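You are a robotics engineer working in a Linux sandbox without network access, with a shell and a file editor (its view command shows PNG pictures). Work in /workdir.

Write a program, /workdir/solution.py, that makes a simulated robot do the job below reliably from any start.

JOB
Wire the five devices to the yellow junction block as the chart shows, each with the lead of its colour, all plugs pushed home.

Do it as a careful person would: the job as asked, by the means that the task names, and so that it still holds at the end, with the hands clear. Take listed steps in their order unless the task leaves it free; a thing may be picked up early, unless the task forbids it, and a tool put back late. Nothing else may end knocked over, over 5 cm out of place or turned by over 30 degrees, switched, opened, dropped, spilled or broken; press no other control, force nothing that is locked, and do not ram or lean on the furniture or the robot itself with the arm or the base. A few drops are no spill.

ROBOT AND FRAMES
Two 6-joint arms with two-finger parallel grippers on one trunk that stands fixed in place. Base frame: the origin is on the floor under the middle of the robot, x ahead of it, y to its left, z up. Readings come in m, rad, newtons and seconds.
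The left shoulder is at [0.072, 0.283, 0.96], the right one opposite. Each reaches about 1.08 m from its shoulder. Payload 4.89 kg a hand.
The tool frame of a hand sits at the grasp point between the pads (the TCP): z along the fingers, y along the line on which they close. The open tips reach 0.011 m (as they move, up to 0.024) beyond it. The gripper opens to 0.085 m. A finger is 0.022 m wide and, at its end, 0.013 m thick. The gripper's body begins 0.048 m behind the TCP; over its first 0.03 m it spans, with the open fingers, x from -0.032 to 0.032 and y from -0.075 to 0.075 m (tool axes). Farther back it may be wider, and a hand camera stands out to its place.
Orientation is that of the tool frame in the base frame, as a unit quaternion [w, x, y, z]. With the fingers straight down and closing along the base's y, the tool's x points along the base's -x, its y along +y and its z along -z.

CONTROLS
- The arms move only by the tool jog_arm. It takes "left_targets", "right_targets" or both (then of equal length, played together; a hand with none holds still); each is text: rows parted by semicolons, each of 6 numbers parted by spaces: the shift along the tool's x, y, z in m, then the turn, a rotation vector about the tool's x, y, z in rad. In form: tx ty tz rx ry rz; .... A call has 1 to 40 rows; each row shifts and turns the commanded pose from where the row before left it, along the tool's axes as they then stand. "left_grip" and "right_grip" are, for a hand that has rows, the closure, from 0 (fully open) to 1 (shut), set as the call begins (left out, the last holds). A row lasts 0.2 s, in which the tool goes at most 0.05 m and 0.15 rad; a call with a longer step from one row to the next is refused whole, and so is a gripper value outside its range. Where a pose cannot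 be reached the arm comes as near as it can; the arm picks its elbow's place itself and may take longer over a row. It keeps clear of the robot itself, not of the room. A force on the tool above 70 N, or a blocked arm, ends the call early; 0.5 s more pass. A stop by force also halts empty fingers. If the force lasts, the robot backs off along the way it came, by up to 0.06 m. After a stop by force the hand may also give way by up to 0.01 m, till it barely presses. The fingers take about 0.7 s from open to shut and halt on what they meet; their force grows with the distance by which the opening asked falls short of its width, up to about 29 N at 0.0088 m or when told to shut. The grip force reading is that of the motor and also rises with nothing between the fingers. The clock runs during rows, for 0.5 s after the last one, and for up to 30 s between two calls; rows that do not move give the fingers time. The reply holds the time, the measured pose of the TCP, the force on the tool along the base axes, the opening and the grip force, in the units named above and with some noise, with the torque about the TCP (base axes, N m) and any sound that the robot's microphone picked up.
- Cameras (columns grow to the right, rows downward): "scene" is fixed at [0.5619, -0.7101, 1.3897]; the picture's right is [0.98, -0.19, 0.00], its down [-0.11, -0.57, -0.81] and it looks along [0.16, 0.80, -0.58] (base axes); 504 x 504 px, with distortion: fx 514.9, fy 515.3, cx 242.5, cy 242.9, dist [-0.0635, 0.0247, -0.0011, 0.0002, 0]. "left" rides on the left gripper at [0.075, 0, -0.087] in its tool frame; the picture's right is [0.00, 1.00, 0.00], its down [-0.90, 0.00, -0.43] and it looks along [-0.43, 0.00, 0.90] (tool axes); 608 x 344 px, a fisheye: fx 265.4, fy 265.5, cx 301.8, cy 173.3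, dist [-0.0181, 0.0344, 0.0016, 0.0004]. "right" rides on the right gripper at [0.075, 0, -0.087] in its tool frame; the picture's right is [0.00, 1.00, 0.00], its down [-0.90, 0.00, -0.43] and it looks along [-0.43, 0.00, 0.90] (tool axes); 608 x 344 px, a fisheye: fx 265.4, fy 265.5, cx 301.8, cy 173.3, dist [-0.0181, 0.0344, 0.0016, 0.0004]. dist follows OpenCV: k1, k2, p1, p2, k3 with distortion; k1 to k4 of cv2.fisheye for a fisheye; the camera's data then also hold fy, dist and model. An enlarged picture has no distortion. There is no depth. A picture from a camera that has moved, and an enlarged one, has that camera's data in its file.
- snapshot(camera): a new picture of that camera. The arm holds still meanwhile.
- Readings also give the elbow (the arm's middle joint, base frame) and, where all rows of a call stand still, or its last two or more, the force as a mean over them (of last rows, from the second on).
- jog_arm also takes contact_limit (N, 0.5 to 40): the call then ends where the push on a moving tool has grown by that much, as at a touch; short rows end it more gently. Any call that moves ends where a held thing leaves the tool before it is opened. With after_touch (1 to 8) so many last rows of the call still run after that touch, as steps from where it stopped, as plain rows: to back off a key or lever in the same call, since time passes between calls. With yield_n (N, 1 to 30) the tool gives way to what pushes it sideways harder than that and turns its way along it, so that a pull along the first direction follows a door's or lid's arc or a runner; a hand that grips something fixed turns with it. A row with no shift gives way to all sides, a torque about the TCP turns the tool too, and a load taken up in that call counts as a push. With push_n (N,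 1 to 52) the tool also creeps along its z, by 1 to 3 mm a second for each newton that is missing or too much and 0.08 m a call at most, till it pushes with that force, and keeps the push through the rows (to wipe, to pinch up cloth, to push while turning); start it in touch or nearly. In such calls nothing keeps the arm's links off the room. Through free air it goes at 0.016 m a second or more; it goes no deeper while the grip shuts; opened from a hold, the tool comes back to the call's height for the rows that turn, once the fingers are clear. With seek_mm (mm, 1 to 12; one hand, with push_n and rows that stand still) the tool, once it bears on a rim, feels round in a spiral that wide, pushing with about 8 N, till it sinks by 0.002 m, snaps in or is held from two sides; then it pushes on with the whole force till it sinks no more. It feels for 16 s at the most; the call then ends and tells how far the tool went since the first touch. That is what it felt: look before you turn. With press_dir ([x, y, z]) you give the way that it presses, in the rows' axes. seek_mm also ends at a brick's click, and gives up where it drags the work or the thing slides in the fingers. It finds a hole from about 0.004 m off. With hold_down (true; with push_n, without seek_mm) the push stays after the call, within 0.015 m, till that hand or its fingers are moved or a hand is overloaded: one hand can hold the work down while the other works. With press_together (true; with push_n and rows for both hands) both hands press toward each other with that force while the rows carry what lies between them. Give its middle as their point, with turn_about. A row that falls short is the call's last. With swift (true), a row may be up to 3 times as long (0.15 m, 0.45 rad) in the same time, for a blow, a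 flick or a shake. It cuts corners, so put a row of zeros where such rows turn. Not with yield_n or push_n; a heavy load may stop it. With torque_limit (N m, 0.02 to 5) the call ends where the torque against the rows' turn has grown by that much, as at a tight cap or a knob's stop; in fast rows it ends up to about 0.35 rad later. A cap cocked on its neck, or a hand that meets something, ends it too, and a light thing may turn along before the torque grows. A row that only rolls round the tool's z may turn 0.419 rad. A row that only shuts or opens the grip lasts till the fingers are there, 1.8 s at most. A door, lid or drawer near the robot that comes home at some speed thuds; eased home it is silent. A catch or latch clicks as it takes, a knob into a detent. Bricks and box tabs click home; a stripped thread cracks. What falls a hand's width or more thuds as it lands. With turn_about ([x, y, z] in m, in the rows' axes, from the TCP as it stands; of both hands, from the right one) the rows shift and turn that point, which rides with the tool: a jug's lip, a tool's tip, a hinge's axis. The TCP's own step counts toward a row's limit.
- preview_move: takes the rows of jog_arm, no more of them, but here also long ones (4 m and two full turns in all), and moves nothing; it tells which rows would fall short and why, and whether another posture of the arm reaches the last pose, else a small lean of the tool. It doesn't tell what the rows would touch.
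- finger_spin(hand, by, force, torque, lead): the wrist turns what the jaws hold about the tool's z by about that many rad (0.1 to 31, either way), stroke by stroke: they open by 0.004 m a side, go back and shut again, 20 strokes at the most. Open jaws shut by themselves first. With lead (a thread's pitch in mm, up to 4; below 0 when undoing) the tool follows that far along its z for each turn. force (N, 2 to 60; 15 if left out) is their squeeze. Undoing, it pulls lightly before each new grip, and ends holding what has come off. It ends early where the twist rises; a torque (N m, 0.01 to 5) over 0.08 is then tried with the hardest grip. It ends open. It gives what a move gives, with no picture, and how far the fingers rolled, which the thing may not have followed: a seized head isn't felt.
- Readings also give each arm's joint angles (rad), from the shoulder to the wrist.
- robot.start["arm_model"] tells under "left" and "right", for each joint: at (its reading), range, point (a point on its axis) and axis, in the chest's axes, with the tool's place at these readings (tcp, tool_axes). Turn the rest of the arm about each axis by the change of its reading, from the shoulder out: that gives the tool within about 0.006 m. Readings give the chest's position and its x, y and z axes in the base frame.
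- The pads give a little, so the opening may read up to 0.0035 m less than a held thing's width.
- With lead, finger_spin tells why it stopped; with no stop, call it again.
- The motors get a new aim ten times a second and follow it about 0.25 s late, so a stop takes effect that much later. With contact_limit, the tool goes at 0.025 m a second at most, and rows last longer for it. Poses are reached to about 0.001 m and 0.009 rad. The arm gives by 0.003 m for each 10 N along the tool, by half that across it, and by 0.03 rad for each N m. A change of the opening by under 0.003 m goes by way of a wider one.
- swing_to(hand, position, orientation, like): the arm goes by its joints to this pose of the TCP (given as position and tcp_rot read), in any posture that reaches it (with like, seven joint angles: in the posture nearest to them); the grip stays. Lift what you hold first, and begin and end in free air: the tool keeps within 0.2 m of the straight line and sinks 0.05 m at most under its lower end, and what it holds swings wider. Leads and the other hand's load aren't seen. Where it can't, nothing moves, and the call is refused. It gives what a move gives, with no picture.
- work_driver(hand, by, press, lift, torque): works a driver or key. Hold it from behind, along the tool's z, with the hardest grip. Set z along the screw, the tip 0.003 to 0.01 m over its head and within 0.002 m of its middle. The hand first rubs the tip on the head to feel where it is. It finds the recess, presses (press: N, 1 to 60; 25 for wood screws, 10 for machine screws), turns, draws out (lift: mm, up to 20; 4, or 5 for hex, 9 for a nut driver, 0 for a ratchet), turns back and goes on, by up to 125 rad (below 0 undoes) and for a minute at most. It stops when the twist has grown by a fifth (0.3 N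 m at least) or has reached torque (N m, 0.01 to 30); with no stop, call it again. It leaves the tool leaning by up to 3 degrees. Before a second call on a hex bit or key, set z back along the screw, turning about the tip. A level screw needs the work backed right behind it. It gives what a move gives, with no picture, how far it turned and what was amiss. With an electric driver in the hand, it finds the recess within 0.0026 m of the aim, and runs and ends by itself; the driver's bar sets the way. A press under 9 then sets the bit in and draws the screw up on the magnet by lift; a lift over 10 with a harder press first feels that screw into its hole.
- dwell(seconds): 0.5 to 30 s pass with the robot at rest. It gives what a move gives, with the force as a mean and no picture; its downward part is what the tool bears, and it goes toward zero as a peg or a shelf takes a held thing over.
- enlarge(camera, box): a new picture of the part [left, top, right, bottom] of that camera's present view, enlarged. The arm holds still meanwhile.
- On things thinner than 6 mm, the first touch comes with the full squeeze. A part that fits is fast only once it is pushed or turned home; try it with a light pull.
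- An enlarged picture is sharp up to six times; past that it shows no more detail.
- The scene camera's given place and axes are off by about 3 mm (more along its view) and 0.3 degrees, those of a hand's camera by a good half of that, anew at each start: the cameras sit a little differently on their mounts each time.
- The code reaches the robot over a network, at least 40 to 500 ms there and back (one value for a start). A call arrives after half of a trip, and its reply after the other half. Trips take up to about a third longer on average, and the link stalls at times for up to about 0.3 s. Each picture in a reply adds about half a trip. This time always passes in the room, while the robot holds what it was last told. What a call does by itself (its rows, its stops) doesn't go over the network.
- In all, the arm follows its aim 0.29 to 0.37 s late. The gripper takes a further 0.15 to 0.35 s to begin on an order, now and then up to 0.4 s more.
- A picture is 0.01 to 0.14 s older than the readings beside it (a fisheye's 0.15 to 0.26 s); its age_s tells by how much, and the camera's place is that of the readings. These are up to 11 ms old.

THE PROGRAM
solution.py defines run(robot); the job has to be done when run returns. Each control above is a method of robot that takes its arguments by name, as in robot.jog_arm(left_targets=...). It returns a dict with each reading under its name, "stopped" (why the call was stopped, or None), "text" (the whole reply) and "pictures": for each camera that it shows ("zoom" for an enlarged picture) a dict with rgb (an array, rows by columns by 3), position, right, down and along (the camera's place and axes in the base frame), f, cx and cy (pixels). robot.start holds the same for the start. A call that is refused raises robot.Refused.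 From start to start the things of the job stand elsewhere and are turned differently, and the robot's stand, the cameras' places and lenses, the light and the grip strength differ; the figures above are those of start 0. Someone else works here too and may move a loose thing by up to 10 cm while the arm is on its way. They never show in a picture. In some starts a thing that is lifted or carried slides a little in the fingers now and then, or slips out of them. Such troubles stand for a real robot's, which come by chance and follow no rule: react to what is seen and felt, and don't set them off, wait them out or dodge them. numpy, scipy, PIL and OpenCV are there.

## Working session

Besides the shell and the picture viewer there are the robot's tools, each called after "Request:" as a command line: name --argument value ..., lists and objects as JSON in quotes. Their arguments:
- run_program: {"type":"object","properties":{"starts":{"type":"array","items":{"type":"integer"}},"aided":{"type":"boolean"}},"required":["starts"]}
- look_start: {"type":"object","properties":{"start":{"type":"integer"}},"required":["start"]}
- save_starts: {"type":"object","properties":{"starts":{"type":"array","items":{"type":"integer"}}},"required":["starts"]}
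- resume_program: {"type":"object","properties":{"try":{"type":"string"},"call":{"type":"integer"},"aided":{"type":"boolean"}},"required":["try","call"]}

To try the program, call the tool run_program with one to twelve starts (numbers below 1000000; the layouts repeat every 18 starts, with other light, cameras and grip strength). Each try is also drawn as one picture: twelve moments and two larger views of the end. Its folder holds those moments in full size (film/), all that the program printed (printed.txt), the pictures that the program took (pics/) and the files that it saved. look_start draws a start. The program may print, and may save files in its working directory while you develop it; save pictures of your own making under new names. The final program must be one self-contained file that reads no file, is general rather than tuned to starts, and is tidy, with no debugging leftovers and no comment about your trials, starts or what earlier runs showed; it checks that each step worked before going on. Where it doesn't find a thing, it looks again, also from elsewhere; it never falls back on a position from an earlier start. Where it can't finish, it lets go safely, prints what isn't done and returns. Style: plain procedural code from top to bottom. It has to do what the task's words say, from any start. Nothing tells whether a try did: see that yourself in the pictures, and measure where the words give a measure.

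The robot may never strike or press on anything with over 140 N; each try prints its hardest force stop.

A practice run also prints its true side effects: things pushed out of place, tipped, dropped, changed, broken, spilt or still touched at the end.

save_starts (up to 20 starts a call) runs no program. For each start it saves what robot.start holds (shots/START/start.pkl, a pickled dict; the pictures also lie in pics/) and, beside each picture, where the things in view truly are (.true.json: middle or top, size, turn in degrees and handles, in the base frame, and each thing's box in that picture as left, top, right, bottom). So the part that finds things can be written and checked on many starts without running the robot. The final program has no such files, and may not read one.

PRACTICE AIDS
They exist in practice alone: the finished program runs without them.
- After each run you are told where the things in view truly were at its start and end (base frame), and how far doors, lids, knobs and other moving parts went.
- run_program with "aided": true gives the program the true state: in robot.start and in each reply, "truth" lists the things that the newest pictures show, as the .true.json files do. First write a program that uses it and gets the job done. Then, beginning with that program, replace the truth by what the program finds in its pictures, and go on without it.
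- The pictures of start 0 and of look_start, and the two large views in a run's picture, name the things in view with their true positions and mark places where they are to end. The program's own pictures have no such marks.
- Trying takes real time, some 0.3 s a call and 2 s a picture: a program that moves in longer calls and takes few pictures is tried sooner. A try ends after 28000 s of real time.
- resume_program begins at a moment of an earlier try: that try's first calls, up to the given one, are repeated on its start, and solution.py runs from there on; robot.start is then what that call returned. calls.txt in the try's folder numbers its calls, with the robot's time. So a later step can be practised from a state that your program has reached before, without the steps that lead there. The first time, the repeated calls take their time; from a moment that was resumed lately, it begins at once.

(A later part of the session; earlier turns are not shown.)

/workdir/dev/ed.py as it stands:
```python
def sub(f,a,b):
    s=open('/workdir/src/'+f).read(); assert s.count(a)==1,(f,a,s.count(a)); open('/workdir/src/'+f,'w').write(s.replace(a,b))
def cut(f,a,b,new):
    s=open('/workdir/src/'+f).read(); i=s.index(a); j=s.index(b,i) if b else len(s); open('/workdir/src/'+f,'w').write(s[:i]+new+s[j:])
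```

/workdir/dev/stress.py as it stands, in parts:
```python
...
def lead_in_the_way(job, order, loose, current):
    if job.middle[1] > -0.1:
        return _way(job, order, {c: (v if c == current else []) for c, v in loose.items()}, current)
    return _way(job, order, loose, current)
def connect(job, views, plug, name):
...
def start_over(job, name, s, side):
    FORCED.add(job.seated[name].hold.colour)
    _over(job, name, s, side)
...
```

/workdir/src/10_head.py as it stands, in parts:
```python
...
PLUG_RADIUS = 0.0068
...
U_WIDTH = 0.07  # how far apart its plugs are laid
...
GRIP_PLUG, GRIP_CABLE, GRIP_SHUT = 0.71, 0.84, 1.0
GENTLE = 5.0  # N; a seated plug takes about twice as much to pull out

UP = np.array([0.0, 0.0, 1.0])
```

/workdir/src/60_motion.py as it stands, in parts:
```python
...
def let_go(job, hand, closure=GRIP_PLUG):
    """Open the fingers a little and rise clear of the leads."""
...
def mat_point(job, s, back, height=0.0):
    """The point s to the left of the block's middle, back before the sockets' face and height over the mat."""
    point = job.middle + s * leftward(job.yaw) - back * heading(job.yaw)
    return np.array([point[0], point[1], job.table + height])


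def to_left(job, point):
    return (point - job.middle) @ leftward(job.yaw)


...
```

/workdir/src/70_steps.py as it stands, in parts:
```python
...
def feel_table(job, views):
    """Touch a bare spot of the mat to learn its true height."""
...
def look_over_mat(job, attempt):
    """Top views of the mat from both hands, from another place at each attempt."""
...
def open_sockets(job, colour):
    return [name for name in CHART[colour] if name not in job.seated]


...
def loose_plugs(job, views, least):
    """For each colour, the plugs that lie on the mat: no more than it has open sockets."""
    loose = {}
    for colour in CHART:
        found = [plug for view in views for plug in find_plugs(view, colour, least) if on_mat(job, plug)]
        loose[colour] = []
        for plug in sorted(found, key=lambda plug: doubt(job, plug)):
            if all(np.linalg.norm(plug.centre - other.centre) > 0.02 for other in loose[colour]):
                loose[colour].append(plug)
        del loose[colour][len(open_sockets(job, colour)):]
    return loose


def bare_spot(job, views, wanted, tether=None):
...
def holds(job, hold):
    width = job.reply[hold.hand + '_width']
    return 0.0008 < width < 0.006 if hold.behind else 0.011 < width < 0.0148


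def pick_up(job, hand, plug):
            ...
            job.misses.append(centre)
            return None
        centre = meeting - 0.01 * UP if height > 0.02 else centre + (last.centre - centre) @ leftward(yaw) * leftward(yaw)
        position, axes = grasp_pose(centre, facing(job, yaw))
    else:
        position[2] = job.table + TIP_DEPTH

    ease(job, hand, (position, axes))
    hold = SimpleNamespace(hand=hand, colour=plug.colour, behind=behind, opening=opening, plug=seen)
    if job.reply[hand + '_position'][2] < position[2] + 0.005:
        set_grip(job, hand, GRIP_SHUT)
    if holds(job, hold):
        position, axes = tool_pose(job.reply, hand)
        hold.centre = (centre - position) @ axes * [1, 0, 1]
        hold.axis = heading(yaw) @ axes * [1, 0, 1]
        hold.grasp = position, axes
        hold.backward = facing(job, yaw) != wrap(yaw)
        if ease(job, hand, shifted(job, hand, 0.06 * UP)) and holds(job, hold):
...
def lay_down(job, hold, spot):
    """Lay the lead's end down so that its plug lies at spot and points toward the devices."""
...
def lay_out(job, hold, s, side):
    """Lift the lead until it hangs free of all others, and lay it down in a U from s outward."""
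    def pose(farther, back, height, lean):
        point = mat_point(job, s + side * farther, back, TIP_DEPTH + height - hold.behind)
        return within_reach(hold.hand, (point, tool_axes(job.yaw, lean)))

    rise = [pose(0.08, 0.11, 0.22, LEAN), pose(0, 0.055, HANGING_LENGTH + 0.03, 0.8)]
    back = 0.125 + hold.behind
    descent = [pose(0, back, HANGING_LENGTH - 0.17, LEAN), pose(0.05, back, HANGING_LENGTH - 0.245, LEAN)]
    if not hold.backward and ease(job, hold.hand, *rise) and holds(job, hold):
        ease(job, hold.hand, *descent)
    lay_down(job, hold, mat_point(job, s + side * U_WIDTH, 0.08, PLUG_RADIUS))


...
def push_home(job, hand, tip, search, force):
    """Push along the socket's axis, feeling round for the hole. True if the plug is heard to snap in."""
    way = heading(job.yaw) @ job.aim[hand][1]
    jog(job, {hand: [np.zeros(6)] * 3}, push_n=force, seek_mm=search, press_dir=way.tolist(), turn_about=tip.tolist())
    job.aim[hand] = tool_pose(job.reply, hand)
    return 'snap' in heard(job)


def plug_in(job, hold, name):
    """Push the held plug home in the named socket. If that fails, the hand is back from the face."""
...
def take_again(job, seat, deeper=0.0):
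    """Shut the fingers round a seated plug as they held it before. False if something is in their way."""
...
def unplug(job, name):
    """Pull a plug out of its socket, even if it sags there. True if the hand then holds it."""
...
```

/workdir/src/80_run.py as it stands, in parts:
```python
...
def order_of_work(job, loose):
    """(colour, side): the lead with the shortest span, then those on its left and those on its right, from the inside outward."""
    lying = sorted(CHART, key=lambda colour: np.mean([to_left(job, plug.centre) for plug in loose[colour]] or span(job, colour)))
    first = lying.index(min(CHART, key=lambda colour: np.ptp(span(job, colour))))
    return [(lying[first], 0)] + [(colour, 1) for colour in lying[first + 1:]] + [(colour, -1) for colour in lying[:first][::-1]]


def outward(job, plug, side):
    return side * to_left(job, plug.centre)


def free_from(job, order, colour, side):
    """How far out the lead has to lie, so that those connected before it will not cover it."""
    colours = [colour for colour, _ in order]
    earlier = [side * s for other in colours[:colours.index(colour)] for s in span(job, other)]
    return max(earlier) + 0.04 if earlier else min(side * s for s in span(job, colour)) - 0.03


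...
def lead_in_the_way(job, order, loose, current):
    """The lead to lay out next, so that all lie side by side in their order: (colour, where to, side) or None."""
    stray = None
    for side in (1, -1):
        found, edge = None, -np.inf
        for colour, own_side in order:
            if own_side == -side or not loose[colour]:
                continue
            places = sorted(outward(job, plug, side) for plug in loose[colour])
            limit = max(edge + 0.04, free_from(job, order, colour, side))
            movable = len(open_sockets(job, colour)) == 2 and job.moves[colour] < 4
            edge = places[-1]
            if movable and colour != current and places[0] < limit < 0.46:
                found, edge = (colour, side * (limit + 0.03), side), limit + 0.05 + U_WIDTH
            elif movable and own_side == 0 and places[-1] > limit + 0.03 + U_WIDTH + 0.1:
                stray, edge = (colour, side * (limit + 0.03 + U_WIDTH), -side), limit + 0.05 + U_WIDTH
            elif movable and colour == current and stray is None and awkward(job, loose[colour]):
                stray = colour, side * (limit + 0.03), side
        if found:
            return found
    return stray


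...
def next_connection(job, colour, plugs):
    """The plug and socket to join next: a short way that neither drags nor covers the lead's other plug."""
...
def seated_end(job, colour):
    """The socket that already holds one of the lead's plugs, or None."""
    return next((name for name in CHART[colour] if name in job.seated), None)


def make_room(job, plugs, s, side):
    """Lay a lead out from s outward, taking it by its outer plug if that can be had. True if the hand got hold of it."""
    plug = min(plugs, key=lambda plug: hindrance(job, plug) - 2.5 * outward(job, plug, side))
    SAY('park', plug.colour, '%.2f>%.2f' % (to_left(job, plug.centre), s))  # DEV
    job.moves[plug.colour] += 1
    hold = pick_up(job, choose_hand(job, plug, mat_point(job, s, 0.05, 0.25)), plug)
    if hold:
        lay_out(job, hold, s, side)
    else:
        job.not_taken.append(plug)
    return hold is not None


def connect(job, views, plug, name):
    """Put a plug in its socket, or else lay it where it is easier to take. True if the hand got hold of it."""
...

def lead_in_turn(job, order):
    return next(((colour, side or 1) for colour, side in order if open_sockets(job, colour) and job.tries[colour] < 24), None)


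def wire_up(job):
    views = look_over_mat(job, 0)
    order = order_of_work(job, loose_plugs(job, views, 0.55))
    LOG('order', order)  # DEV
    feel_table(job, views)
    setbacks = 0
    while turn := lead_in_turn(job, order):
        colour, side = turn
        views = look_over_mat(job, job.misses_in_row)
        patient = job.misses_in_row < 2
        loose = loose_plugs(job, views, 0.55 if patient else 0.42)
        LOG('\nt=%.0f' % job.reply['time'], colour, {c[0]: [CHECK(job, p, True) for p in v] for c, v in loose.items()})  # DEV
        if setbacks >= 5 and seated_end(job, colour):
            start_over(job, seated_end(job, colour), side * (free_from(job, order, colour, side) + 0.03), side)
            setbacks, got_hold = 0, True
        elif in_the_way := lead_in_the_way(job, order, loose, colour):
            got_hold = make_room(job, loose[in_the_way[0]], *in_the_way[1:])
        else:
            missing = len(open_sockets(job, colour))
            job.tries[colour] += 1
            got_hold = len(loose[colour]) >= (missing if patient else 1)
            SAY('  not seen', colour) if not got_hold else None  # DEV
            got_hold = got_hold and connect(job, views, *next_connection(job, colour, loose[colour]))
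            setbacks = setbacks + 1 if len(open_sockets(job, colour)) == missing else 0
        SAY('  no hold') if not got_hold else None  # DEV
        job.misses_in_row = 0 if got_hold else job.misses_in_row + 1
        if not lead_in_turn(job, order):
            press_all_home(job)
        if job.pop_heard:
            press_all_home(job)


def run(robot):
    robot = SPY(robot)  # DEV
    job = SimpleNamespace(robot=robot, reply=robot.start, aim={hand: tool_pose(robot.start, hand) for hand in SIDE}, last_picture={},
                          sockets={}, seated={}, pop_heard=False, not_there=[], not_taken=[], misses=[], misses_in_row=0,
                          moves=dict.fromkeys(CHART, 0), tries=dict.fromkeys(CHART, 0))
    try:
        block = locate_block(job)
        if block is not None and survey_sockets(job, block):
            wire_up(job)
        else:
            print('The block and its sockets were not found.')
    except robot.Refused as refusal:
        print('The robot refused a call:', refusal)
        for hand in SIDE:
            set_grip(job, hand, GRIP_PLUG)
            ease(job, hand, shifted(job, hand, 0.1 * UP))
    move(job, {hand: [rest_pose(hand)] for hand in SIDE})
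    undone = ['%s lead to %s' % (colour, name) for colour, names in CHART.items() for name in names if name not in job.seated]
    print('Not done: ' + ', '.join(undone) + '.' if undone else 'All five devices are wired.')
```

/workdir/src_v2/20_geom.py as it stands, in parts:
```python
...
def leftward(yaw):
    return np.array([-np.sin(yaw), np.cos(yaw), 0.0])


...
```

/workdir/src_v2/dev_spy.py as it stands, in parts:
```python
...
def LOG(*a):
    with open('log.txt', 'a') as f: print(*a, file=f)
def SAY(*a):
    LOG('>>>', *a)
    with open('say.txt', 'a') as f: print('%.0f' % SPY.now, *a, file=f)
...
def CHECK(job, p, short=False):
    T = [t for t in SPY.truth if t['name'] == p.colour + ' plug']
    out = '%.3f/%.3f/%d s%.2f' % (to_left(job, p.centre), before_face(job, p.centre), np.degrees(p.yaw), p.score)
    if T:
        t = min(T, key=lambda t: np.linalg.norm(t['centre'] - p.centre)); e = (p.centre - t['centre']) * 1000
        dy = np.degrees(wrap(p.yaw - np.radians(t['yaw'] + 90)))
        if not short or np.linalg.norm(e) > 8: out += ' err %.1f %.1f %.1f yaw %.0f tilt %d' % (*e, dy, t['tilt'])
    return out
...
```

```bash
cd /workdir && cat src/30_sockets* src/40_leads* src/50_outline*
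```

```text
# ---------------------------------------------------------------- seeing the sockets

def block_line(pic):
    """The line of sight to the largest yellow thing in the picture."""
    yellow = cv2.inRange(cv2.cvtColor(pic['rgb'], cv2.COLOR_RGB2HSV), (20, 120, 60), (36, 255, 255))
    count, _, stats, middles = cv2.connectedComponentsWithStats(cv2.morphologyEx(yellow, cv2.MORPH_OPEN, np.ones((3, 3))))
    if count < 2 or stats[1:, cv2.CC_STAT_AREA].max() < 200:
        return None
    return sight_line(pic, middles[1 + np.argmax(stats[1:, cv2.CC_STAT_AREA])])


def socket_marks(pic, centre, yaw, size, res, hidden=0):
    """Dark holes in bright rings on an upright patch round centre, as (place, clearness), the clearest first.

    So many twelfths of a ring as hidden says may be out of sight.
    """
    grey = cv2.GaussianBlur(plane_view(pic, centre, -leftward(yaw), -UP, size, res).mean(2), (0, 0), 0.0008 / res)
    ring = np.sort([ndimage.shift(grey, 0.0065 / res * heading(angle)[:2], order=1, mode='nearest')
                    for angle in np.arange(12) * np.pi / 6], axis=0)
    score = (ring[hidden:hidden + 3].mean(0) - cv2.GaussianBlur(grey, (0, 0), 0.0012 / res)) / (ring[6] + 30)
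    marks, near = [], int(0.003 / res)
    for i, j in zip(*np.nonzero((score == ndimage.maximum_filter(score, int(0.01 / res))) & (score > 0.08))):
        top, left = max(i - near, 0), max(j - near, 0)
        peak = np.maximum(score[top:i + near + 1, left:j + near + 1] - score[i, j] / 2, 0)
        down, right = res * (ndimage.center_of_mass(peak) + np.array([top, left]) - (np.array(score.shape) - 1) / 2)
        marks.append((centre - right * leftward(yaw) - down * UP, score[i, j]))
    return sorted(marks, key=lambda mark: -mark[1])


def find_ports(pic, block):
    """The middle of the block's five evenly spaced ports, and the way the plugs go in."""
    eye = pic['position']
    marks = socket_marks(pic, block - [0.03, 0, 0], 0.0, (0.7, 0.08), 0.0005)
    slopes = np.array([(mark - eye) / (eye[2] - mark[2]) for mark, _ in marks])
    rows = []
    for first in slopes:
        for last in slopes[slopes[:, 1] < first[1]]:
            drop = 4 * PORT_PITCH / np.linalg.norm(first - last)
            middle, yaw = eye + drop * (first + last) / 2, np.arctan2(last[0] - first[0], first[1] - last[1])
            along, off = (eye + drop * slopes - middle) @ leftward(yaw), (eye + drop * slopes - middle) @ heading(yaw)
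            miss = max(np.hypot(along - k * PORT_PITCH, off).min() for k in (-1, 0, 1))
            if np.linalg.norm(middle - block) < 0.07 and abs(yaw) < 0.5 and miss < 0.003:
                rows.append((np.sum(np.abs(off) < 0.003 + 0.02 * np.abs(along)) - 100 * miss, middle, yaw))
    return max(rows, key=lambda row: row[0])[1:] if rows else None


def housing_colour(pic, socket, yaw):
    face = plane_view(pic, socket - 0.008 * UP, -leftward(yaw), -UP, (0.04, 0.024), 0.001)
    return np.median(np.hstack([face[:, :8], face[:, -8:]]).reshape(-1, 3), axis=0) + 1


def find_sockets(pic, block):
    """All ten sockets by name, and the way the plugs go in."""
    ports = find_ports(pic, block)
    if ports is None:
        return None
    middle, yaw = ports
    marks = [mark for mark, score in socket_marks(pic, middle, yaw, (0.7, 0.02), 0.0004)[:10] if score > 0.17]
    if len(marks) < 10:
        return None

    # All sockets are at one height and in one upright plane.
    eye = pic['position']
    marks = np.array([eye + (mark - eye) * (middle[2] - eye[2]) / (mark[2] - eye[2]) for mark in marks])
    along = (marks - middle) @ leftward(yaw)
    slope, shift = np.polyfit(along, (marks - middle) @ heading(yaw), 1)
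    middle, yaw = middle + shift * heading(yaw), yaw - slope
    places = [middle + s * leftward(yaw) for s in sorted(along, reverse=True)]
    ports = [place for place in places if np.linalg.norm(place - middle) < 2.5 * PORT_PITCH]
    devices = [(housing_colour(pic, place, yaw), place) for place in places if np.linalg.norm(place - middle) >= 2.5 * PORT_PITCH]
    if len(ports) != 5:
        return None

    # The light barrier's housing is blue; the others run from black to white.
    devices.sort(key=lambda device: device[0][2] / device[0][0])
    sockets = {'light barrier': devices.pop()[1]}
    devices.sort(key=lambda device: device[0].sum())
    LOG('housings', [int(d[0].mean()) for d in devices])  # DEV
    sockets.update(zip(('beacon', 'air sensor', 'stop valve', 'buzzer'), (place for _, place in devices)))
    sockets.update(('port %d' % (k + 1), place) for k, place in enumerate(ports))
    return sockets, yaw


# ---------------------------------------------------------------- seeing the leads

def disc(radius):
    return cv2.getStructuringElement(cv2.MORPH_ELLIPSE, (2 * int(round(radius)) + 1,) * 2)


def square(width):
    return np.ones((max(2, int(width)),) * 2, np.uint8)


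def colour_layers(img, seen, res):
    """For each lead's colour, how surely each pixel of a view of the grey mat has it (0 to 1)."""
    rgb = cv2.GaussianBlur(img.astype(np.float32), (0, 0), 0.0004 / res)
    mat = np.median(rgb[seen], axis=0) if seen.any() else np.ones(3)
    cast = 1 + np.clip(mat / mat.mean() - 1, -0.15, 0.15) * np.clip((255 - rgb.min(2, keepdims=True)) / 40, 0, 1)
    hue, saturation, value = cv2.split(cv2.cvtColor((rgb / cast).astype(np.float32), cv2.COLOR_RGB2HSV))
    chroma = saturation * value
    needed = (0.3 - 0.14 * np.clip((value - 225) / 25, 0, 1)) * (value + 15)  # glare washes colours out
    vivid = np.clip(chroma / needed - 0.5, 0, 1)
    layers = {}
    for colour, (middle, half) in HUES.items():
        own = chroma * (np.abs((hue - middle + 180) % 360 - 180) < half)
        share = own / (cv2.dilate(own, square(0.009 / res)) + 1)
        layers[colour] = cv2.morphologyEx(vivid * np.clip(2.5 * share - 0.7, 0, 1), cv2.MORPH_CLOSE, disc(0.002 / res))

    # White is what stands out from both the mat and its own shadow, and is wider than a scratch.
    plain = seen & (cv2.dilate(vivid, disc(0.001 / res)) < 0.3)
    light = rgb.mean(2)
    shadow = cv2.morphologyEx(np.where(plain, light, 255).astype(np.float32), cv2.MORPH_OPEN, disc(0.011 / res))
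    coarse = np.where(plain, light, mat.mean()).astype(np.uint8)[::round(0.003 / res), ::round(0.003 / res)]
    around = cv2.resize(cv2.medianBlur(coarse, 17), light.shape[::-1]).astype(np.float32)
    white = np.minimum((light - shadow) / (0.3 * shadow + 5), (light - around + 4) / np.clip(255 - around, 6, 0.55 * around + 6))
    white = np.clip(2 * white - 0.5, 0, 1) * (vivid < 0.3) * (sum(layers.values()) < 0.3)
    layers['white'] = cv2.morphologyEx(white.astype(np.float32), cv2.MORPH_OPEN, square(0.0026 / res))
    return layers


def top_view(pic, centre, size, res):
    """The colour layers of a level patch round centre; columns run along the base's x, rows along its y."""
    img = plane_view(pic, centre, heading(0), leftward(0), size, res)
    seen = img.max(2) > 8
    corner = centre - res * np.array([img.shape[1] - 1, img.shape[0] - 1, 0]) / 2
    return SimpleNamespace(layers=colour_layers(img, seen, res), seen=seen.astype(np.float32), corner=corner, res=res,
                           eye=np.asarray(pic['position']))


def blurred(view, layer, width):
    return cv2.GaussianBlur(layer, (0, 0), width / view.res)


def sample(view, layer, poses, points):
    """The layer's values at points that are given in the own axes of each pose (x, y, yaw)."""
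    poses = np.atleast_2d(poses)
    cos, sin = np.cos(poses[:, 2:]), np.sin(poses[:, 2:])
    x = poses[:, :1] + cos * points[:, 0] - sin * points[:, 1] - view.corner[0]
    y = poses[:, 1:2] + sin * points[:, 0] + cos * points[:, 1] - view.corner[1]
    return cv2.remap(layer, (x / view.res).astype(np.float32), (y / view.res).astype(np.float32), cv2.INTER_LINEAR)


def plug_pattern():
    """Points round a plug seen from above, with weights for (+) and against (-) its colour."""
    parts = []
    for along, across, weight in (((-14, 8), (1.5, 6), 1.0), ((-29.5, -15.5), (0.8, 0.8), 0.4), ((-14, 8), (8, 11), -0.8),
                                  ((9.5, 17.5), (1.5, 6), -0.5), ((-23.5, -15.5), (5.5, 8.5), -0.4)):
        half = grid(np.arange(along[0], along[1] + 0.1, 2.0), np.arange(across[0], across[1] + 0.1, 1.5)) / 1000
        parts.append(np.c_[np.vstack([half, half * [1, -1]]), np.full(2 * len(half), weight / 1.4 / (2 * len(half)))])
    return np.vstack(parts)


def match_plug(view, layer, xy):
    """The pose near xy at which a plug fits the layer best, and how well (1 at best)."""
    pattern, best, steps = plug_pattern(), np.array([*xy, 0.0]), np.arange(-3, 4)
    for shift, turns in ((0.002, np.arange(24) * np.pi / 12), (0.0008, steps * 0.06), (0.0003, steps * 0.017)):
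        poses = best + grid(steps * shift, steps * shift, turns)
        scores = sample(view, layer, poses, pattern) @ pattern[:, 2]
        best = poses[np.argmax(scores)]
    return best, scores.max() * sample(view, view.seen, best, pattern).mean() ** 2


def find_plugs(view, colour, least):
    """The plugs of one colour in a top view that fit at least so well, the best first."""
    layer = blurred(view, view.layers[colour], 0.0006)
    bulk = blurred(view, layer, 0.005)
    peaks = (bulk == cv2.dilate(bulk, square(0.012 / view.res))) & (bulk > 0.4) & (bulk - blurred(view, layer, 0.012) > 0.13)
    fits = [match_plug(view, layer, view.corner[:2] + view.res * cell[::-1]) for cell in np.argwhere(peaks)]
    plugs = []
    for (x, y, yaw), score in sorted(fits, key=lambda fit: -fit[1]):
        centre = np.array([x, y, view.corner[2]])
        if score > least and all(np.linalg.norm(centre - plug.centre) > 0.012 for plug in plugs):
            plugs.append(SimpleNamespace(colour=colour, centre=centre, yaw=wrap(yaw), score=score, view=view))
    return plugs


def follow_cable(plug):
    """Poses (x, y, yaw) along the cable behind a plug, 5 mm apart, where it shows plainly."""
    view, here = plug.view, np.zeros((1, 2))
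    own = blurred(view, view.layers[plug.colour], 0.0012)
    path_layer = np.maximum(own, 0.4 * np.max(list(view.layers.values()), axis=0))
    paths = np.array([[[*(plug.centre - 0.026 * heading(plug.yaw))[:2], plug.yaw]]])
    scores = np.zeros(1)
    for _ in range(22):
        index, bend = grid(np.arange(len(paths)), np.arange(-3, 4) * 0.08).T
        index = index.astype(int)
        x, y, yaw = paths[index, -1].T
        poses = np.c_[x - 0.005 * np.cos(yaw + bend), y - 0.005 * np.sin(yaw + bend), yaw + bend]
        scores = scores[index] + sample(view, path_layer, poses, here)[:, 0] - 3 * bend ** 2
        keep = np.argsort(-scores)[:300]
        paths, scores = np.concatenate([paths[index], poses[:, None]], axis=1)[keep], scores[keep]
    path = paths[0]
    shows = sample(view, own, path, here)[:, 0] > 0.5
    return [(0.026 + 0.005 * k, np.array([*path[k, :2], path[k - 1:k + 3, 2].mean()]))
            for k in range(2, len(path) - 2) if shows[k - 2:k + 3].all()]


def crowding(view, colour, pose, thickness, opening):
    """How many square mm of leads lie where the fingers come down round a part of this thickness."""
    half = opening / 2 + 0.0145
    points = grid(np.arange(-0.013, 0.0141, 0.001), np.arange(-half, half + 1e-4, 0.001))
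    beside = np.abs(points[:, 1]) > thickness / 2 + 0.003
    area = 0.0
    for other, layer in view.layers.items():
        # The steel collar mirrors white and yellow.
        counts = beside | ((other != colour) & ((points[:, 0] < 0.007) | (other not in ('white', 'yellow'))))
        area += np.sum(sample(view, layer, pose, points)[0][counts] > 0.5)
    return area


# ---------------------------------------------------------------- seeing a plug from behind

def edge_layers(img, blur):
    """How clearly the picture changes along each of eight directions at each pixel (0 to 1)."""
    tone = cv2.GaussianBlur(np.sqrt(img.astype(np.float32) + 10), (0, 0), blur)
    gx, gy = blur * cv2.Sobel(tone, cv2.CV_32F, 1, 0), blur * cv2.Sobel(tone, cv2.CV_32F, 0, 1)
    change = np.array([np.linalg.norm(gx * np.cos(a) + gy * np.sin(a), axis=2) for a in np.arange(8) * np.pi / 8], np.float32)
    clear = np.maximum(change - 1.5 * np.roll(change, 4, axis=0), 0)
    return clear / (clear + 4)


def plug_outline(centre, axis, eye):
    """Points on the edges that a plug shows to an eye behind it, and the way each edge runs there."""
    side = unit(np.cross(axis, eye - centre))
    top = np.cross(side, axis)
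    points, ways = [], []
    for along, radius, first, last, count in PLUG_ARCS:
        angle = np.radians(np.linspace(first, last, count))[:, None]
        points.append(along * axis + radius * (np.cos(angle) * top + np.sin(angle) * side))
        ways.append(np.cos(angle) * side - np.sin(angle) * top)
    for along, radius, end_along, end_radius, count in PLUG_FLANKS:
        for sign in (-1, 1):
            way = (end_along - along) * axis + sign * (end_radius - radius) * side
            points.append(along * axis + sign * radius * side + np.linspace(0, 1, count)[:, None] * way)
            ways.append(np.tile(unit(way), (count, 1)))
    return np.vstack(points) / 1000, np.vstack(ways)


def outline_scores(pic, layers, centres, axis):
    """How well a plug with this axis fits the picture's edges at each of the centres."""
    middle = centres.mean(0)
    points, ways = plug_outline(middle, axis, pic['position'])
    run = project(pic, middle + points + 0.001 * ways) - project(pic, middle + points)
    across = np.round(np.arctan2(run[:, 0], -run[:, 1]) * 8 / np.pi).astype(int) % 8
    pixels = project(pic, centres[:, None] + points).astype(np.float32)
    return sum(cv2.remap(layers[k], pixels[:, across == k], None, cv2.INTER_LINEAR).sum(1) for k in set(across)) / len(points)


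def fit_outline(pic, centre, axis, side):
    """The centre and axis of a plug near the given ones, and how well its edges fit."""
    up = np.cross(axis, side)
    frame = np.array([axis, side, up])
    sight = frame @ unit(centre - pic['position'])
    millimetre = 0.001 * pic['f'] / np.linalg.norm(centre - pic['position'])

    def fits_round(layers, middle, shifts, pitches):
        offsets = middle[:3] + grid(*shifts)
        fits = []
        for pitch in middle[3] + pitches:
            scores = outline_scores(pic, layers, centre + offsets @ frame, np.cos(pitch) * axis + np.sin(pitch) * up)
            scores = scores - 7 * np.abs(offsets @ sight) - 0.15 * abs(pitch)  # one picture tells little about distance
            fits.append((scores.max(), np.r_[offsets[np.argmax(scores)], pitch]))
        return sorted(fits, key=lambda fit: -fit[0])

    shifts = [np.arange(-count, count + 1) * 0.0008 for count in (11, 5, 10)]
    rough = fits_round(edge_layers(pic['rgb'], 0.45 * millimetre), np.zeros(4), shifts, np.arange(-9, 10) * 0.05)
    sharp, steps = edge_layers(pic['rgb'], 0.2 * millimetre), np.arange(-4, 5) * 0.0003
    score, best = max((fits_round(sharp, fit, (steps, steps[2:7], steps), np.arange(-2, 3) * 0.0125)[0] for _, fit in rough[:6]),
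                      key=lambda fit: fit[0])
    return centre + best[:3] @ frame, np.cos(best[3]) * axis + np.sin(best[3]) * up, score
```

```bash
cd /workdir && cat src/60_motion* src/dev_spy.py dev/stress.py dev/say.sh dev/land.py dev/res.py; ls runs
```

```text
# ---------------------------------------------------------------- moving and taking pictures

def jog(job, rows, **options):
    """Play rows for some hands, and keep track of where each hand is aimed."""
    for hand, steps in rows.items():
        options[hand + '_targets'] = '; '.join(' '.join('%.6f' % value for value in step) for step in steps)
    job.reply = job.robot.jog_arm(**options)
    job.pop_heard |= 'pop' in heard(job)
    for hand, steps in rows.items():
        position, axes = job.aim[hand]
        for step in steps:
            position, axes = position + axes @ step[:3], axes @ turned(step[3:])
        true_position, true_axes = tool_pose(job.reply, hand)
        trust = 1.0 if job.reply['stopped'] or np.linalg.norm(true_position - position) > 0.008 else 0.25
        job.aim[hand] = (position + trust * (true_position - position),
                         axes @ turned(trust * Rotation.from_matrix(axes.T @ true_axes).as_rotvec()))


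def heard(job):
    return ' '.join(line for line in job.reply['text'].splitlines() if 'heard' in line)


def move(job, paths, step=0.04, rest=1, **options):
    """Take hands through their lists of poses together. True if they all arrive."""
    rows = {hand: [] for hand in paths}
    poses = {hand: job.aim[hand] for hand in paths}
    for goals in zip(*paths.values()):
        shifts = {hand: goal[0] - poses[hand][0] for hand, goal in zip(paths, goals)}
        turns = {hand: Rotation.from_matrix(poses[hand][1].T @ goal[1]).as_rotvec() for hand, goal in zip(paths, goals)}
        count = 1 + int(max(max(np.linalg.norm(shifts[hand]) / step, np.linalg.norm(turns[hand]) / 0.12) for hand in paths))
        for hand, goal in zip(paths, goals):
            rows[hand] += [np.r_[(poses[hand][1] @ turned(turns[hand] * k / count)).T @ shifts[hand], turns[hand]] / count
                           for k in range(count)]
            poses[hand] = goal
    total = len(rows[next(iter(rows))]) + rest
    for first in range(0, total, 40):
        jog(job, {hand: (steps + [np.zeros(6)] * rest)[first:first + 40] for hand, steps in rows.items()}, **options)
        if job.reply['stopped']:
            return False
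    return all(np.linalg.norm(tool_pose(job.reply, hand)[0] - poses[hand][0]) < 0.006 for hand in paths)


def ease(job, hand, *poses):
    """Move slowly and stop at any real resistance."""
    return move(job, {hand: poses}, step=0.02, contact_limit=GENTLE)


def shifted(job, hand, shift):
    return job.aim[hand][0] + shift, job.aim[hand][1]


def set_grip(job, hand, closure):
    jog(job, {hand: [np.zeros(6)] * 4}, **{hand + '_grip': closure})
    return job.reply[hand + '_width']


def let_go(job, hand, closure=GRIP_PLUG):
    """Open the fingers a little and rise clear of the leads."""
    set_grip(job, hand, closure)
    position, axes = job.aim[hand]
    way = -axes[:, 2]
    clear = position + way * max(0.02, job.table + 0.12 - position[2]), axes
    for _ in range(3):
        if ease(job, hand, clear):
            break


def snapshot(job, hand):
    pic = job.robot.snapshot(camera=hand)['pictures'][hand]
    job.last_picture[hand] = pic, tool_pose(job.reply, hand)
    return pic


def close_view(job, hand, points):
    """An enlarged picture of some points from where the hand is now."""
    pic, (old_position, old_axes) = job.last_picture[hand]
    position, axes = tool_pose(job.reply, hand)
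    pixels = project(pic, old_position + (np.asarray(points) - position) @ axes @ old_axes.T)
    rows, columns = pic['rgb'].shape[:2]
    size = int(np.clip(np.ptp(pixels, axis=0).max(), 104, rows))
    left, top = np.clip((pixels.min(0) + pixels.max(0) - size) / 2, 0, [columns - size, rows - size]).astype(int).tolist()
    return job.robot.enlarge(camera=hand, box=[left, top, left + size, top + size])['pictures']['zoom']


def mat_point(job, s, back, height=0.0):
    """The point s to the left of the block's middle, back before the sockets' face and height over the mat."""
    point = job.middle + s * leftward(job.yaw) - back * heading(job.yaw)
    return np.array([point[0], point[1], job.table + height])


def to_left(job, point):
    return (point - job.middle) @ leftward(job.yaw)


def before_face(job, point):
    return (job.middle - point) @ heading(job.yaw)


def rest_pose(hand):
    return np.array([0.55, 0.5 * SIDE[hand], 1.02]), tool_axes(0, 0.3)


def bring(job, hand, pose, **options):
    """Bring one hand to a pose in free air while the other goes out of its way."""
    return move(job, {other: [within_reach(hand, pose) if other == hand else rest_pose(other)] for other in SIDE}, rest=2, **options)


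def over(job, point, height):
    """The pose from which the camera looks steeply down on a point."""
    return np.array([*(point + 0.025 * heading(job.yaw))[:2], job.table + height]), tool_axes(job.yaw, 0.1)




import json, re, time
np.set_printoptions(precision=4, suppress=True, linewidth=250)
def LOG(*a):
    with open('log.txt', 'a') as f: print(*a, file=f)
def SAY(*a):
    LOG('>>>', *a)
    with open('say.txt', 'a') as f: print('%.0f' % SPY.now, *a, file=f)
class SPY:
    now = 0; truth = []; n = 0
    def __init__(s, robot): s.r = robot; s.start = robot.start; s.Refused = robot.Refused
    def __getattr__(s, name):
        def call(**kw):
            x = getattr(s.r, name)(**kw); SPY.n += 1
            if 'time' in x: SPY.now = x['time']
            if x.get('pictures'):
                SPY.truth = x.get('truth', [])
                with open('truth.jsonl', 'a') as f: print(json.dumps([SPY.n, name, kw, SPY.truth, {k: np.array(v).tolist() for k, v in getattr(s, 'last', {}).items() if k.endswith(('position', 'rot', 'width'))}]), file=f)
            if name == 'jog_arm':
                s.last = x
                hs = [h for h in SIDE if h + '_targets' in kw]
                extra = ' '.join(l for l in x['text'].split('\n') if not l.startswith(('left', 'right', 'chest', 'time')))
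                if len(hs) == 1 or x['stopped'] or extra:
                    h = hs[0]
                    LOG('  #%d %.1f' % (SPY.n, x['time']), h[0], np.array(x[h + '_position']), 'F', x[h + '_force'], 'w', x[h + '_width'],
                        *[k for k in ('contact_limit', 'seek_mm') if k in kw], (x['stopped'] or '')[:150], extra[:200])
            return x
        return call
def CHECK(job, p, short=False):
    T = [t for t in SPY.truth if t['name'] == p.colour + ' plug']
    out = '%.3f/%.3f/%d s%.2f' % (to_left(job, p.centre), before_face(job, p.centre), np.degrees(p.yaw), p.score)
    if T:
        t = min(T, key=lambda t: np.linalg.norm(t['centre'] - p.centre)); e = (p.centre - t['centre']) * 1000
        dy = np.degrees(wrap(p.yaw - np.radians(t['yaw'] + 90)))
        if not short or np.linalg.norm(e) > 8: out += ' err %.1f %.1f %.1f yaw %.0f tilt %d' % (*e, dy, t['tilt'])
    return out
def CHECK_HELD(job, hold, centre, axis):
    p, R = tool_pose(job.reply, hold.hand)
    out = 'slide %s pitch %.1f' % (np.round((centre - p - R @ hold.centre) * 1000, 1), np.degrees(np.arcsin(axis[2])))
    T = [t for t in SPY.truth if t['name'] == hold.colour + ' plug']
    if T:
        t = min(T, key=lambda t: np.linalg.norm(t['centre'] - centre))
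        out += ' err %s tilt %d' % (np.round((centre - t['centre']) * 1000, 1), t['tilt'])
    return out

_way, _connect = lead_in_the_way, connect
FORCED = set()
def lead_in_the_way(job, order, loose, current):
    if job.middle[1] > -0.1:
        return _way(job, order, {c: (v if c == current else []) for c, v in loose.items()}, current)
    return _way(job, order, loose, current)
def connect(job, views, plug, name):
    if job.middle[1] < -0.1 and plug.colour in ('white', 'green', 'yellow') and plug.colour not in FORCED and seated_end(job, plug.colour):
        return False
    got = _connect(job, views, plug, name)
    if job.middle[1] < -0.1 and plug.colour == 'blue' and len(job.seated) == 2 and 'blue' not in FORCED:
        FORCED.add('blue')
        for n, d in (('beacon', 0.006), ('port 5', 0.0045)):
            seat = job.seated[n]
            take_again(job, seat)
            move(job, {seat.hold.hand: [shifted(job, seat.hold.hand, np.array([-d, 0, -d]))]}, step=0.002, contact_limit=25)
            let_go(job, seat.hold.hand)
        look_over_mat(job, 0)
        press_all_home(job)
    return got
_over = start_over
def start_over(job, name, s, side):
    FORCED.add(job.seated[name].hold.colour)
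    _over(job, name, s, side)
_press = press_all_home
def press_all_home(job):
    if len(job.seated) < 10:
        _press(job)
    job.pop_heard = False
#!/bin/bash
for d in /workdir/runs/$1*; do echo -n "$(basename $d): "; grep -v "${2:-press}" $d/say.txt | tr '\n' ';' | sed 's/  */ /g; s/join /J/g; s/park /P/g; s/port /p/g; s/light barrier/LB/g; s/stop valve/SV/g; s/air sensor/AS/g; s/\(0\.0[0-9][0-9]\)00000[0-9]*/\1/g'; echo; done
import sys,glob,re,json,numpy as np
for d in sorted(glob.glob('/workdir/runs/%s_*'%sys.argv[1])):
    L=open(d+'/log.txt').read().split('\n')
    for i,l in enumerate(L):
        if l.startswith('>>> park') or l.startswith('>>> start over'):
            c=l.split()[2][0]; site=''; 
            for m in L[i+1:]:
                if m.startswith('sites'): 
                    S=eval(m[6:]); site='cable %.3f'%min(S)[1] if min(S)[1] else 'plug'
                if 'no hold' in m: site+=' NOHOLD'
                if m.startswith('t='):
                    D=eval(m[m.index('{'):]); print(d[-10:],l[4:],site,'->',[x[:22] for x in D.get(c,[])]); break
import sys,glob,re
for d in sorted(glob.glob('/workdir/runs/%s_*'%sys.argv[1]),key=lambda d:int(d.split('start')[1])):
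    try: t=open(d+'/say.txt').read().strip().split('\n')
    except: continue
    t=[re.sub(r'\s+',' ',x).replace('join ','J').replace('park ','P').replace('light barrier','LB').replace('stop valve','SV').replace('air sensor','AS').replace('port ','p') for x in t]
    if len(sys.argv)>2: print(d.split('/')[-1],'; '.join(t))
    else:
        odd=[(t[i-1] if not ' ' in x[:0] and t[i-1].split()[1][0] in 'JP' else '')+' => '+x for i,x in enumerate(t) if x.split()[1][0] not in 'JP']
        print(d.split('/')[-1],'L%d'%(int(d.split('start')[1])%18),'parks',sum(' P' in x for x in t),'joins',sum(' J' in x for x in t),'|','; '.join(odd))
002_start1
003_start0
004_start0
005_start0
006_start0
007_start18
007_start19
007_start20
007_start21
007_start22
007_start23
007_start24
007_start25
007_start27
007_start31
007_start32
007_start33
008_start0
008_start8
009_start8
010_start0
011_start36
011_start44
012_start37
012_start38
012_start39
012_start42
012_start45
012_start49
012_start50
012_start51
013_start54
013_start55
013_start56
013_start57
013_start58
013_start60
013_start61
013_start63
013_start64
013_start67
013_start69
013_start70
014_start72
014_start73
014_start74
014_start85
015_start13
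015_start2
016_start51
016_start73
016_start74
016_start85
017_start85
018_start10
018_start4
```

View /workdir/start0/pics/000_left.png

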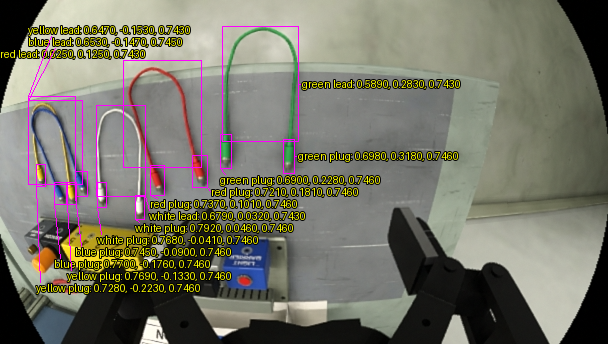

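View /workdir/start0/pics/000_scene.png

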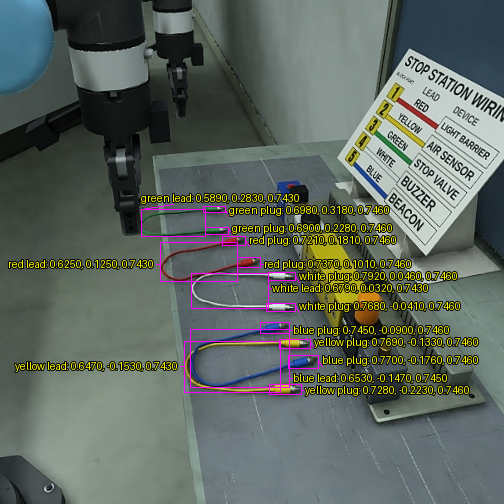

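```bash
cd /workdir && ls dev shots runs/002_start1 runs/002_start1/pics runs/003_start0/pics | head -150; cat dev/ed.py
```

```text
dev:
at.py
base.py
data.py
ed.py
end.py
exp_dangle.py
harness.py
held.py
held_data.py
key.sh
land.py
lib.py
m1.py
m2.py
m3.py
ov.py
plan.py
plugs.py
probe1.py
probe2.py
probe3.py
probe4.py
probe5.py
probe6.py
probe7.py
probe8.py
res.py
say.sh
sheet.py
short.sh
sock.py
stress.py
t_col.py
t_held.py
t_held2.py
t_held3.py
t_held4.py
t_over.py
t_plug.py
t_prof.py
t_sock.py
t_sock2.py
t_top.py
t_v.py

runs/002_start1:
pics

runs/002_start1/pics:
000_left.json
000_left.png
000_right.json
000_right.png
000_scene.json
000_scene.png

runs/003_start0/pics:
000_left.json
000_left.png
000_right.json
000_right.png
000_scene.json
000_scene.png
004_left.json
004_left.png
005_zoom.json
005_zoom.png
007_left.json
007_left.png
008_zoom.json
008_zoom.png
011_left.json
011_left.png
012_zoom.json
012_zoom.png
014_left.json
014_left.png
015_zoom.json
015_zoom.png
016_zoom.json
016_zoom.png

shots:
0
1
10
11
12
13
14
15
16
17
2
3
4
5
6
7
8
9
def sub(f,a,b):
    s=open('/workdir/src/'+f).read(); assert s.count(a)==1,(f,a,s.count(a)); open('/workdir/src/'+f,'w').write(s.replace(a,b))
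def cut(f,a,b,new):
    s=open('/workdir/src/'+f).read(); i=s.index(a); j=s.index(b,i) if b else len(s); open('/workdir/src/'+f,'w').write(s[:i]+new+s[j:])
```

```bash
cd /workdir && cp -r src src_v3 && cat > /tmp/e1.py <<'EOF'
exec(open('/workdir/dev/ed.py').read())
sub('70_steps.py', '''    """For each colour, the plugs that lie on the mat: no more than it has open sockets."""
''', '''    """For each colour, the plugs that lie on the mat: no more than it has open sockets.

    A plug's side is 1 for the left one of a pair, -1 for the right one and 0 for a single one.
    """
''')
sub('70_steps.py', '''        del loose[colour][len(open_sockets(job, colour)):]
''', '''        del loose[colour][len(open_sockets(job, colour)):]
        for plug in loose[colour]:
            plug.side = np.sign(sum((plug.centre - other.centre) @ leftward(job.yaw) for other in loose[colour]))
''')
sub('70_steps.py', "hold = SimpleNamespace(hand=hand, colour=plug.colour, behind=behind, opening=opening, plug=seen)\n",
 "hold = SimpleNamespace(hand=hand, side=plug.side, behind=behind, opening=opening)\n    hold.colour = plug.colour  # DEV\n")
sub('70_steps.py', '''    """Lift the lead until it hangs free of all others, and lay it down in a U from s outward."""
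''', '''    """Lift the lead until it hangs free of all others, and lay it down in a U from s toward one side."""
    if hold.side == -side:  # a lead keeps its bend, so its plugs must keep their sides
        s, side = s + side * U_WIDTH, -side

''')
cut('70_steps.py', 'def press_all_home', 'def start_over', '''def press_home(job, name):
    """Push a seated plug in once more. If it is no longer where it was put, take it out, to be plugged in anew."""
    SAY('  press', name)  # DEV
    seat = job.seated[name]
    hand = seat.hold.hand
    if take_again(job, seat):
        if holds(job, seat.hold):
            push_home(job, hand, seat.tip, 1, 20)
        else:
            let_go(job, hand)
            if unplug(job, name):
                lay_down(job, seat.hold, mat_point(job, to_left(job, seat.centre), 0.08, PLUG_RADIUS))
    let_go(job, hand)


def press_all_home(job):
    """Press each seated plug home, and go round once more if one is heard to pop out meanwhile."""
    for _ in range(2):
        job.pop_heard = False
        for name in sorted(job.seated, key=lambda name: (job.seated[name].hold.hand, job.seated[name].centre[1])):
            press_home(job, name)
        if not job.pop_heard:
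            break


''')
cut('80_run.py', 'def lead_in_turn', 'def run(robot)', '''def lead_in_turn(job, order):
    """The first lead that is neither connected nor given up, as (colour, side), or None."""
    return next(((colour, side or 1) for colour, side in order
                 if open_sockets(job, colour) and job.tries[colour] < MOST_TRIES), None)


def work_on(job, order, colour, side):
    """Look at the mat and take the next step toward connecting a lead. True if a hand got hold of something."""
    views = look_over_mat(job, job.misses_in_row)
    patient = job.misses_in_row < 2
    loose = loose_plugs(job, views, 0.55 if patient else 0.42)
    LOG('\\nt=%.0f' % job.reply['time'], colour, {c[0]: [CHECK(job, p, True) for p in v] for c, v in loose.items()})  # DEV
    if job.setbacks >= 5 and seated_end(job, colour):
        job.setbacks = 0
        start_over(job, seated_end(job, colour), side * (free_from(job, order, colour, side) + 0.03), side)
        return True
    in_the_way = lead_in_the_way(job, order, loose, colour)
    if in_the_way:
        return make_room(job, loose[in_the_way[0]], *in_the_way[1:])
    job.tries[colour] += 1
    job.setbacks += 1
    if len(loose[colour]) < (len(open_sockets(job, colour)) if patient else 1):
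        SAY('  not seen', colour)  # DEV
        return False
    return connect(job, views, *next_connection(job, colour, loose[colour]))


def wire_up(job):
    views = look_over_mat(job, 0)
    order = order_of_work(job, loose_plugs(job, views, 0.55))
    LOG('order', order)  # DEV
    feel_table(job, views)
    while turn := lead_in_turn(job, order):
        got_hold = work_on(job, order, *turn)
        SAY('  no hold') if not got_hold else None  # DEV
        job.misses_in_row = 0 if got_hold else job.misses_in_row + 1
        if job.pop_heard or not lead_in_turn(job, order):
            press_all_home(job)


''')
sub('80_run.py', '''        job.not_taken.append(plug)
    elif hold.behind or hold.backward or not plug_in(job, hold, name):
''', '''        job.not_taken.append(plug)
    elif not hold.behind and not hold.backward and plug_in(job, hold, name):
        job.setbacks = 0
    else:
''')
sub('80_run.py', "misses_in_row=0,\n", "misses_in_row=0, setbacks=0,\n")
sub('10_head.py', "GENTLE = 5.0  # N; a seated plug takes about twice as much to pull out\n", "GENTLE = 5.0  # N; a seated plug takes about twice as much to pull out\nMOST_MOVES, MOST_TRIES = 4, 24  # how often one lead is laid out, and how often it is gone for to plug it in\n")
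sub('80_run.py', "job.moves[colour] < 4", "job.moves[colour] < MOST_MOVES")
EOF
python3 /tmp/e1.py && ./build.sh dev && cat dev/stress.py | head -3
```

```text
1121 solution.py

_way, _connect = lead_in_the_way, connect
FORCED = set()
```

```bash
cd /workdir && cat dev/stress.py >> solution.py && python3 -m py_compile solution.py
```

```text
(no output)
```

Request:
run_program --starts '[4,10]' --aided true

```text
start 4: the program ran to its end; ended at 1303 s after 406 calls; force stops 0; side effects: none; picture: runs/019_start4/film.png
truly, at the start (base frame, m): green lead middle [0.679, 0.199, 0.743]; green plug middle [0.764, 0.275, 0.746], turned -71.0 degrees; green plug middle [0.793, 0.189, 0.746], turned -71.0 degrees; red lead middle [0.593, -0.067, 0.743]; red plug middle [0.683, 0.005, 0.746], turned -75.0 degrees; red plug middle [0.706, -0.082, 0.746], turned -75.0 degrees; white lead middle [0.671, -0.222, 0.743]; white plug middle [0.76, -0.152, 0.746], turned -79.0 degrees; white plug middle [0.784, -0.239, 0.746], turned -73.0 degrees; blue lead middle [0.644, -0.242, 0.744]; blue plug middle [0.747, -0.207, 0.746], turned -95.0 degrees; blue plug middle [0.752, -0.285, 0.746], turned -93.0 degrees; yellow lead middle [0.619, -0.411, 0.743]; yellow plug middle [0.711, -0.343, 0.746], turned -77.0 degrees; yellow plug middle [0.732, -0.43, 0.746], turned -77.0 degrees
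truly, at the end (base frame, m): green lead middle [0.74, -0.025, 0.778]; green plug middle [0.823, -0.134, 0.785], turned -92.0 degrees; green plug middle [0.824, 0.08, 0.785], turned -89.0 degrees; red lead middle [0.732, 0.047, 0.765]; red plug middle [0.824, 0.15, 0.785], turned -89.0 degrees; red plug middle [0.824, -0.055, 0.785], turned -90.0 degrees; white lead middle [0.73, -0.083, 0.764]; white plug middle [0.823, 0.01, 0.786], turned -89.0 degrees; white plug middle [0.824, -0.175, 0.785], turned -90.0 degrees; blue lead middle [0.721, -0.248, 0.764]; blue plug middle [0.824, -0.215, 0.785], turned -90.0 degrees; blue plug middle [0.824, -0.28, 0.785], turned -90.0 degrees; yellow lead middle [0.746, -0.221, 0.781]; yellow plug middle [0.823, -0.349, 0.786], turned -91.0 degrees; yellow plug middle [0.824, -0.095, 0.785], turned -89.0 degrees
All five devices are wired.

start 10: the program ran to its end; ended at 772 s after 260 calls; force stops 0; side effects: none; picture: runs/019_start10/film.png
truly, at the start (base frame, m): green lead middle [0.657, 0.252, 0.743]; green plug middle [0.723, 0.345, 0.746], turned -59.0 degrees; green plug middle [0.77, 0.268, 0.746], turned -59.0 degrees; red lead middle [0.625, 0.039, 0.744]; red plug middle [0.725, 0.095, 0.746], turned -84.0 degrees; red plug middle [0.734, 0.006, 0.746], turned -83.0 degrees; white lead middle [0.686, -0.006, 0.743]; white plug middle [0.784, 0.052, 0.746], turned -82.0 degrees; white plug middle [0.796, -0.037, 0.746], turned -82.0 degrees; blue lead middle [0.678, -0.155, 0.743]; blue plug middle [0.766, -0.082, 0.746], turned -74.0 degrees; blue plug middle [0.791, -0.169, 0.746], turned -74.0 degrees; yellow lead middle [0.657, -0.364, 0.743]; yellow plug middle [0.734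, -0.279, 0.746], turned -65.0 degrees; yellow plug middle [0.771, -0.361, 0.746], turned -65.0 degrees
truly, at the end (base frame, m): green lead middle [0.74, 0.075, 0.781]; green plug middle [0.823, -0.034, 0.786], turned -92.0 degrees; green plug middle [0.823, 0.18, 0.785], turned -89.0 degrees; red lead middle [0.732, 0.147, 0.767]; red plug middle [0.823, 0.25, 0.785], turned -89.0 degrees; red plug middle [0.823, 0.045, 0.785], turned -90.0 degrees; white lead middle [0.73, 0.018, 0.764]; white plug middle [0.824, 0.11, 0.785], turned -90.0 degrees; white plug middle [0.823, -0.075, 0.785], turned -90.0 degrees; blue lead middle [0.722, -0.147, 0.765]; blue plug middle [0.824, -0.115, 0.785], turned -90.0 degrees; blue plug middle [0.824, -0.18, 0.785], turned -90.0 degrees; yellow lead middle [0.747, -0.122, 0.784]; yellow plug middle [0.823, -0.249, 0.785], turned -92.0 degrees; yellow plug middle [0.824, 0.005, 0.786], turned -89.0 degrees
All five devices are wired.
```

```bash
cd /workdir && dev/say.sh 019; python3 dev/land.py 019
```

```text
019_start10: 29 Jblue -0.13 beacon;62 Jblue -0.05 p5;96 Jwhite 0.00 p4;130 Jwhite 0.08 buzzer;167 Pred 0.05>0.21;232 Pred 0.29>0.21;292 Pred 0.22>0.21;355 Pred 0.29>0.21;416 Jred 0.22 p1;457 Jred 0.27 LB;474 relay 0.036 False True;487 Jred 0.22 LB;525 Pgreen 0.38>0.35;588 Jgreen 0.35 SV;631 Jgreen 0.42 p3;684 Jyellow -0.24 AS;722 Jyellow -0.33 p2;
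019_start4: 34 Pgreen 0.41>0.38;101 Pred 0.14>0.22;169 Pwhite -0.02>-0.00;237 Pwhite 0.07>0.04;262 no hold;266 Pwhite 0.06>0.04;334 Jblue -0.15 beacon;375 Jblue -0.03 p5;523 Jwhite 0.11 buzzer;572 no hold;576 no hold;580 no hold;584 no hold;588 no hold;592 start over buzzer -0.01;592 unplug buzzer;657 Jwhite -0.02 p4;702 Jwhite 0.06 buzzer;746 Jred 0.29 LB;787 Jred 0.19 p1;834 Jgreen 0.37 SV;882 no hold;886 no hold;890 no hold;894 no hold;899 not seen green;899 no hold;903 start over SV 0.35;903 unplug SV;969 Jgreen 0.35 SV;1015 Jgreen 0.43 p3;1075 Jyellow -0.21 AS;1120 no hold;1124 no hold;1128 no hold;1132 no hold;1136 no hold;1140 start over AS -0.22;1140 unplug AS;1206 Jyellow -0.22 AS;1246 Jyellow -0.32 p2;
19_start10 park red 0.05>0.21 plug -> ['0.285/0.143/12 s0.91', '0.212/0.082/15 s0.90']
19_start10 park red 0.29>0.21 cable 0.036 -> ['0.221/0.130/0 s0.90', '0.268/0.085/-19 s0.89']
19_start10 park red 0.22>0.21 plug -> ['0.286/0.141/10 s0.91', '0.211/0.082/14 s0.90']
19_start10 park red 0.29>0.21 cable 0.036 -> ['0.221/0.127/0 s0.91', '0.269/0.085/-19 s0.90']
19_start10 park green 0.38>0.35 plug -> ['0.347/0.139/-15 s0.91', '0.425/0.083/-16 s0.89']
019_start4 park green 0.41>0.38 plug -> ['0.371/0.140/-10 s0.90', '0.449/0.084/-15 s0.85']
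019_start4 park red 0.14>0.22 plug -> ['0.211/0.139/-11 s0.90', '0.286/0.083/-15 s0.90']
019_start4 park white -0.02>-0.00 plug -> ['0.005/0.129/-2 s0.85', '0.068/0.074/-16 s0.81']
019_start4 park white 0.07>0.04 plug NOHOLD -> ['0.064/0.090/-28 s0.85', '0.004/0.129/-6 s0.76']
019_start4 park white 0.06>0.04 plug -> ['0.107/0.076/-10 s0.85', '0.039/0.131/0 s0.86']
019_start4 start over buzzer -0.01  -> []
019_start4 start over stop valve 0.35  -> []
019_start4 start over air sensor -0.22  -> []
```

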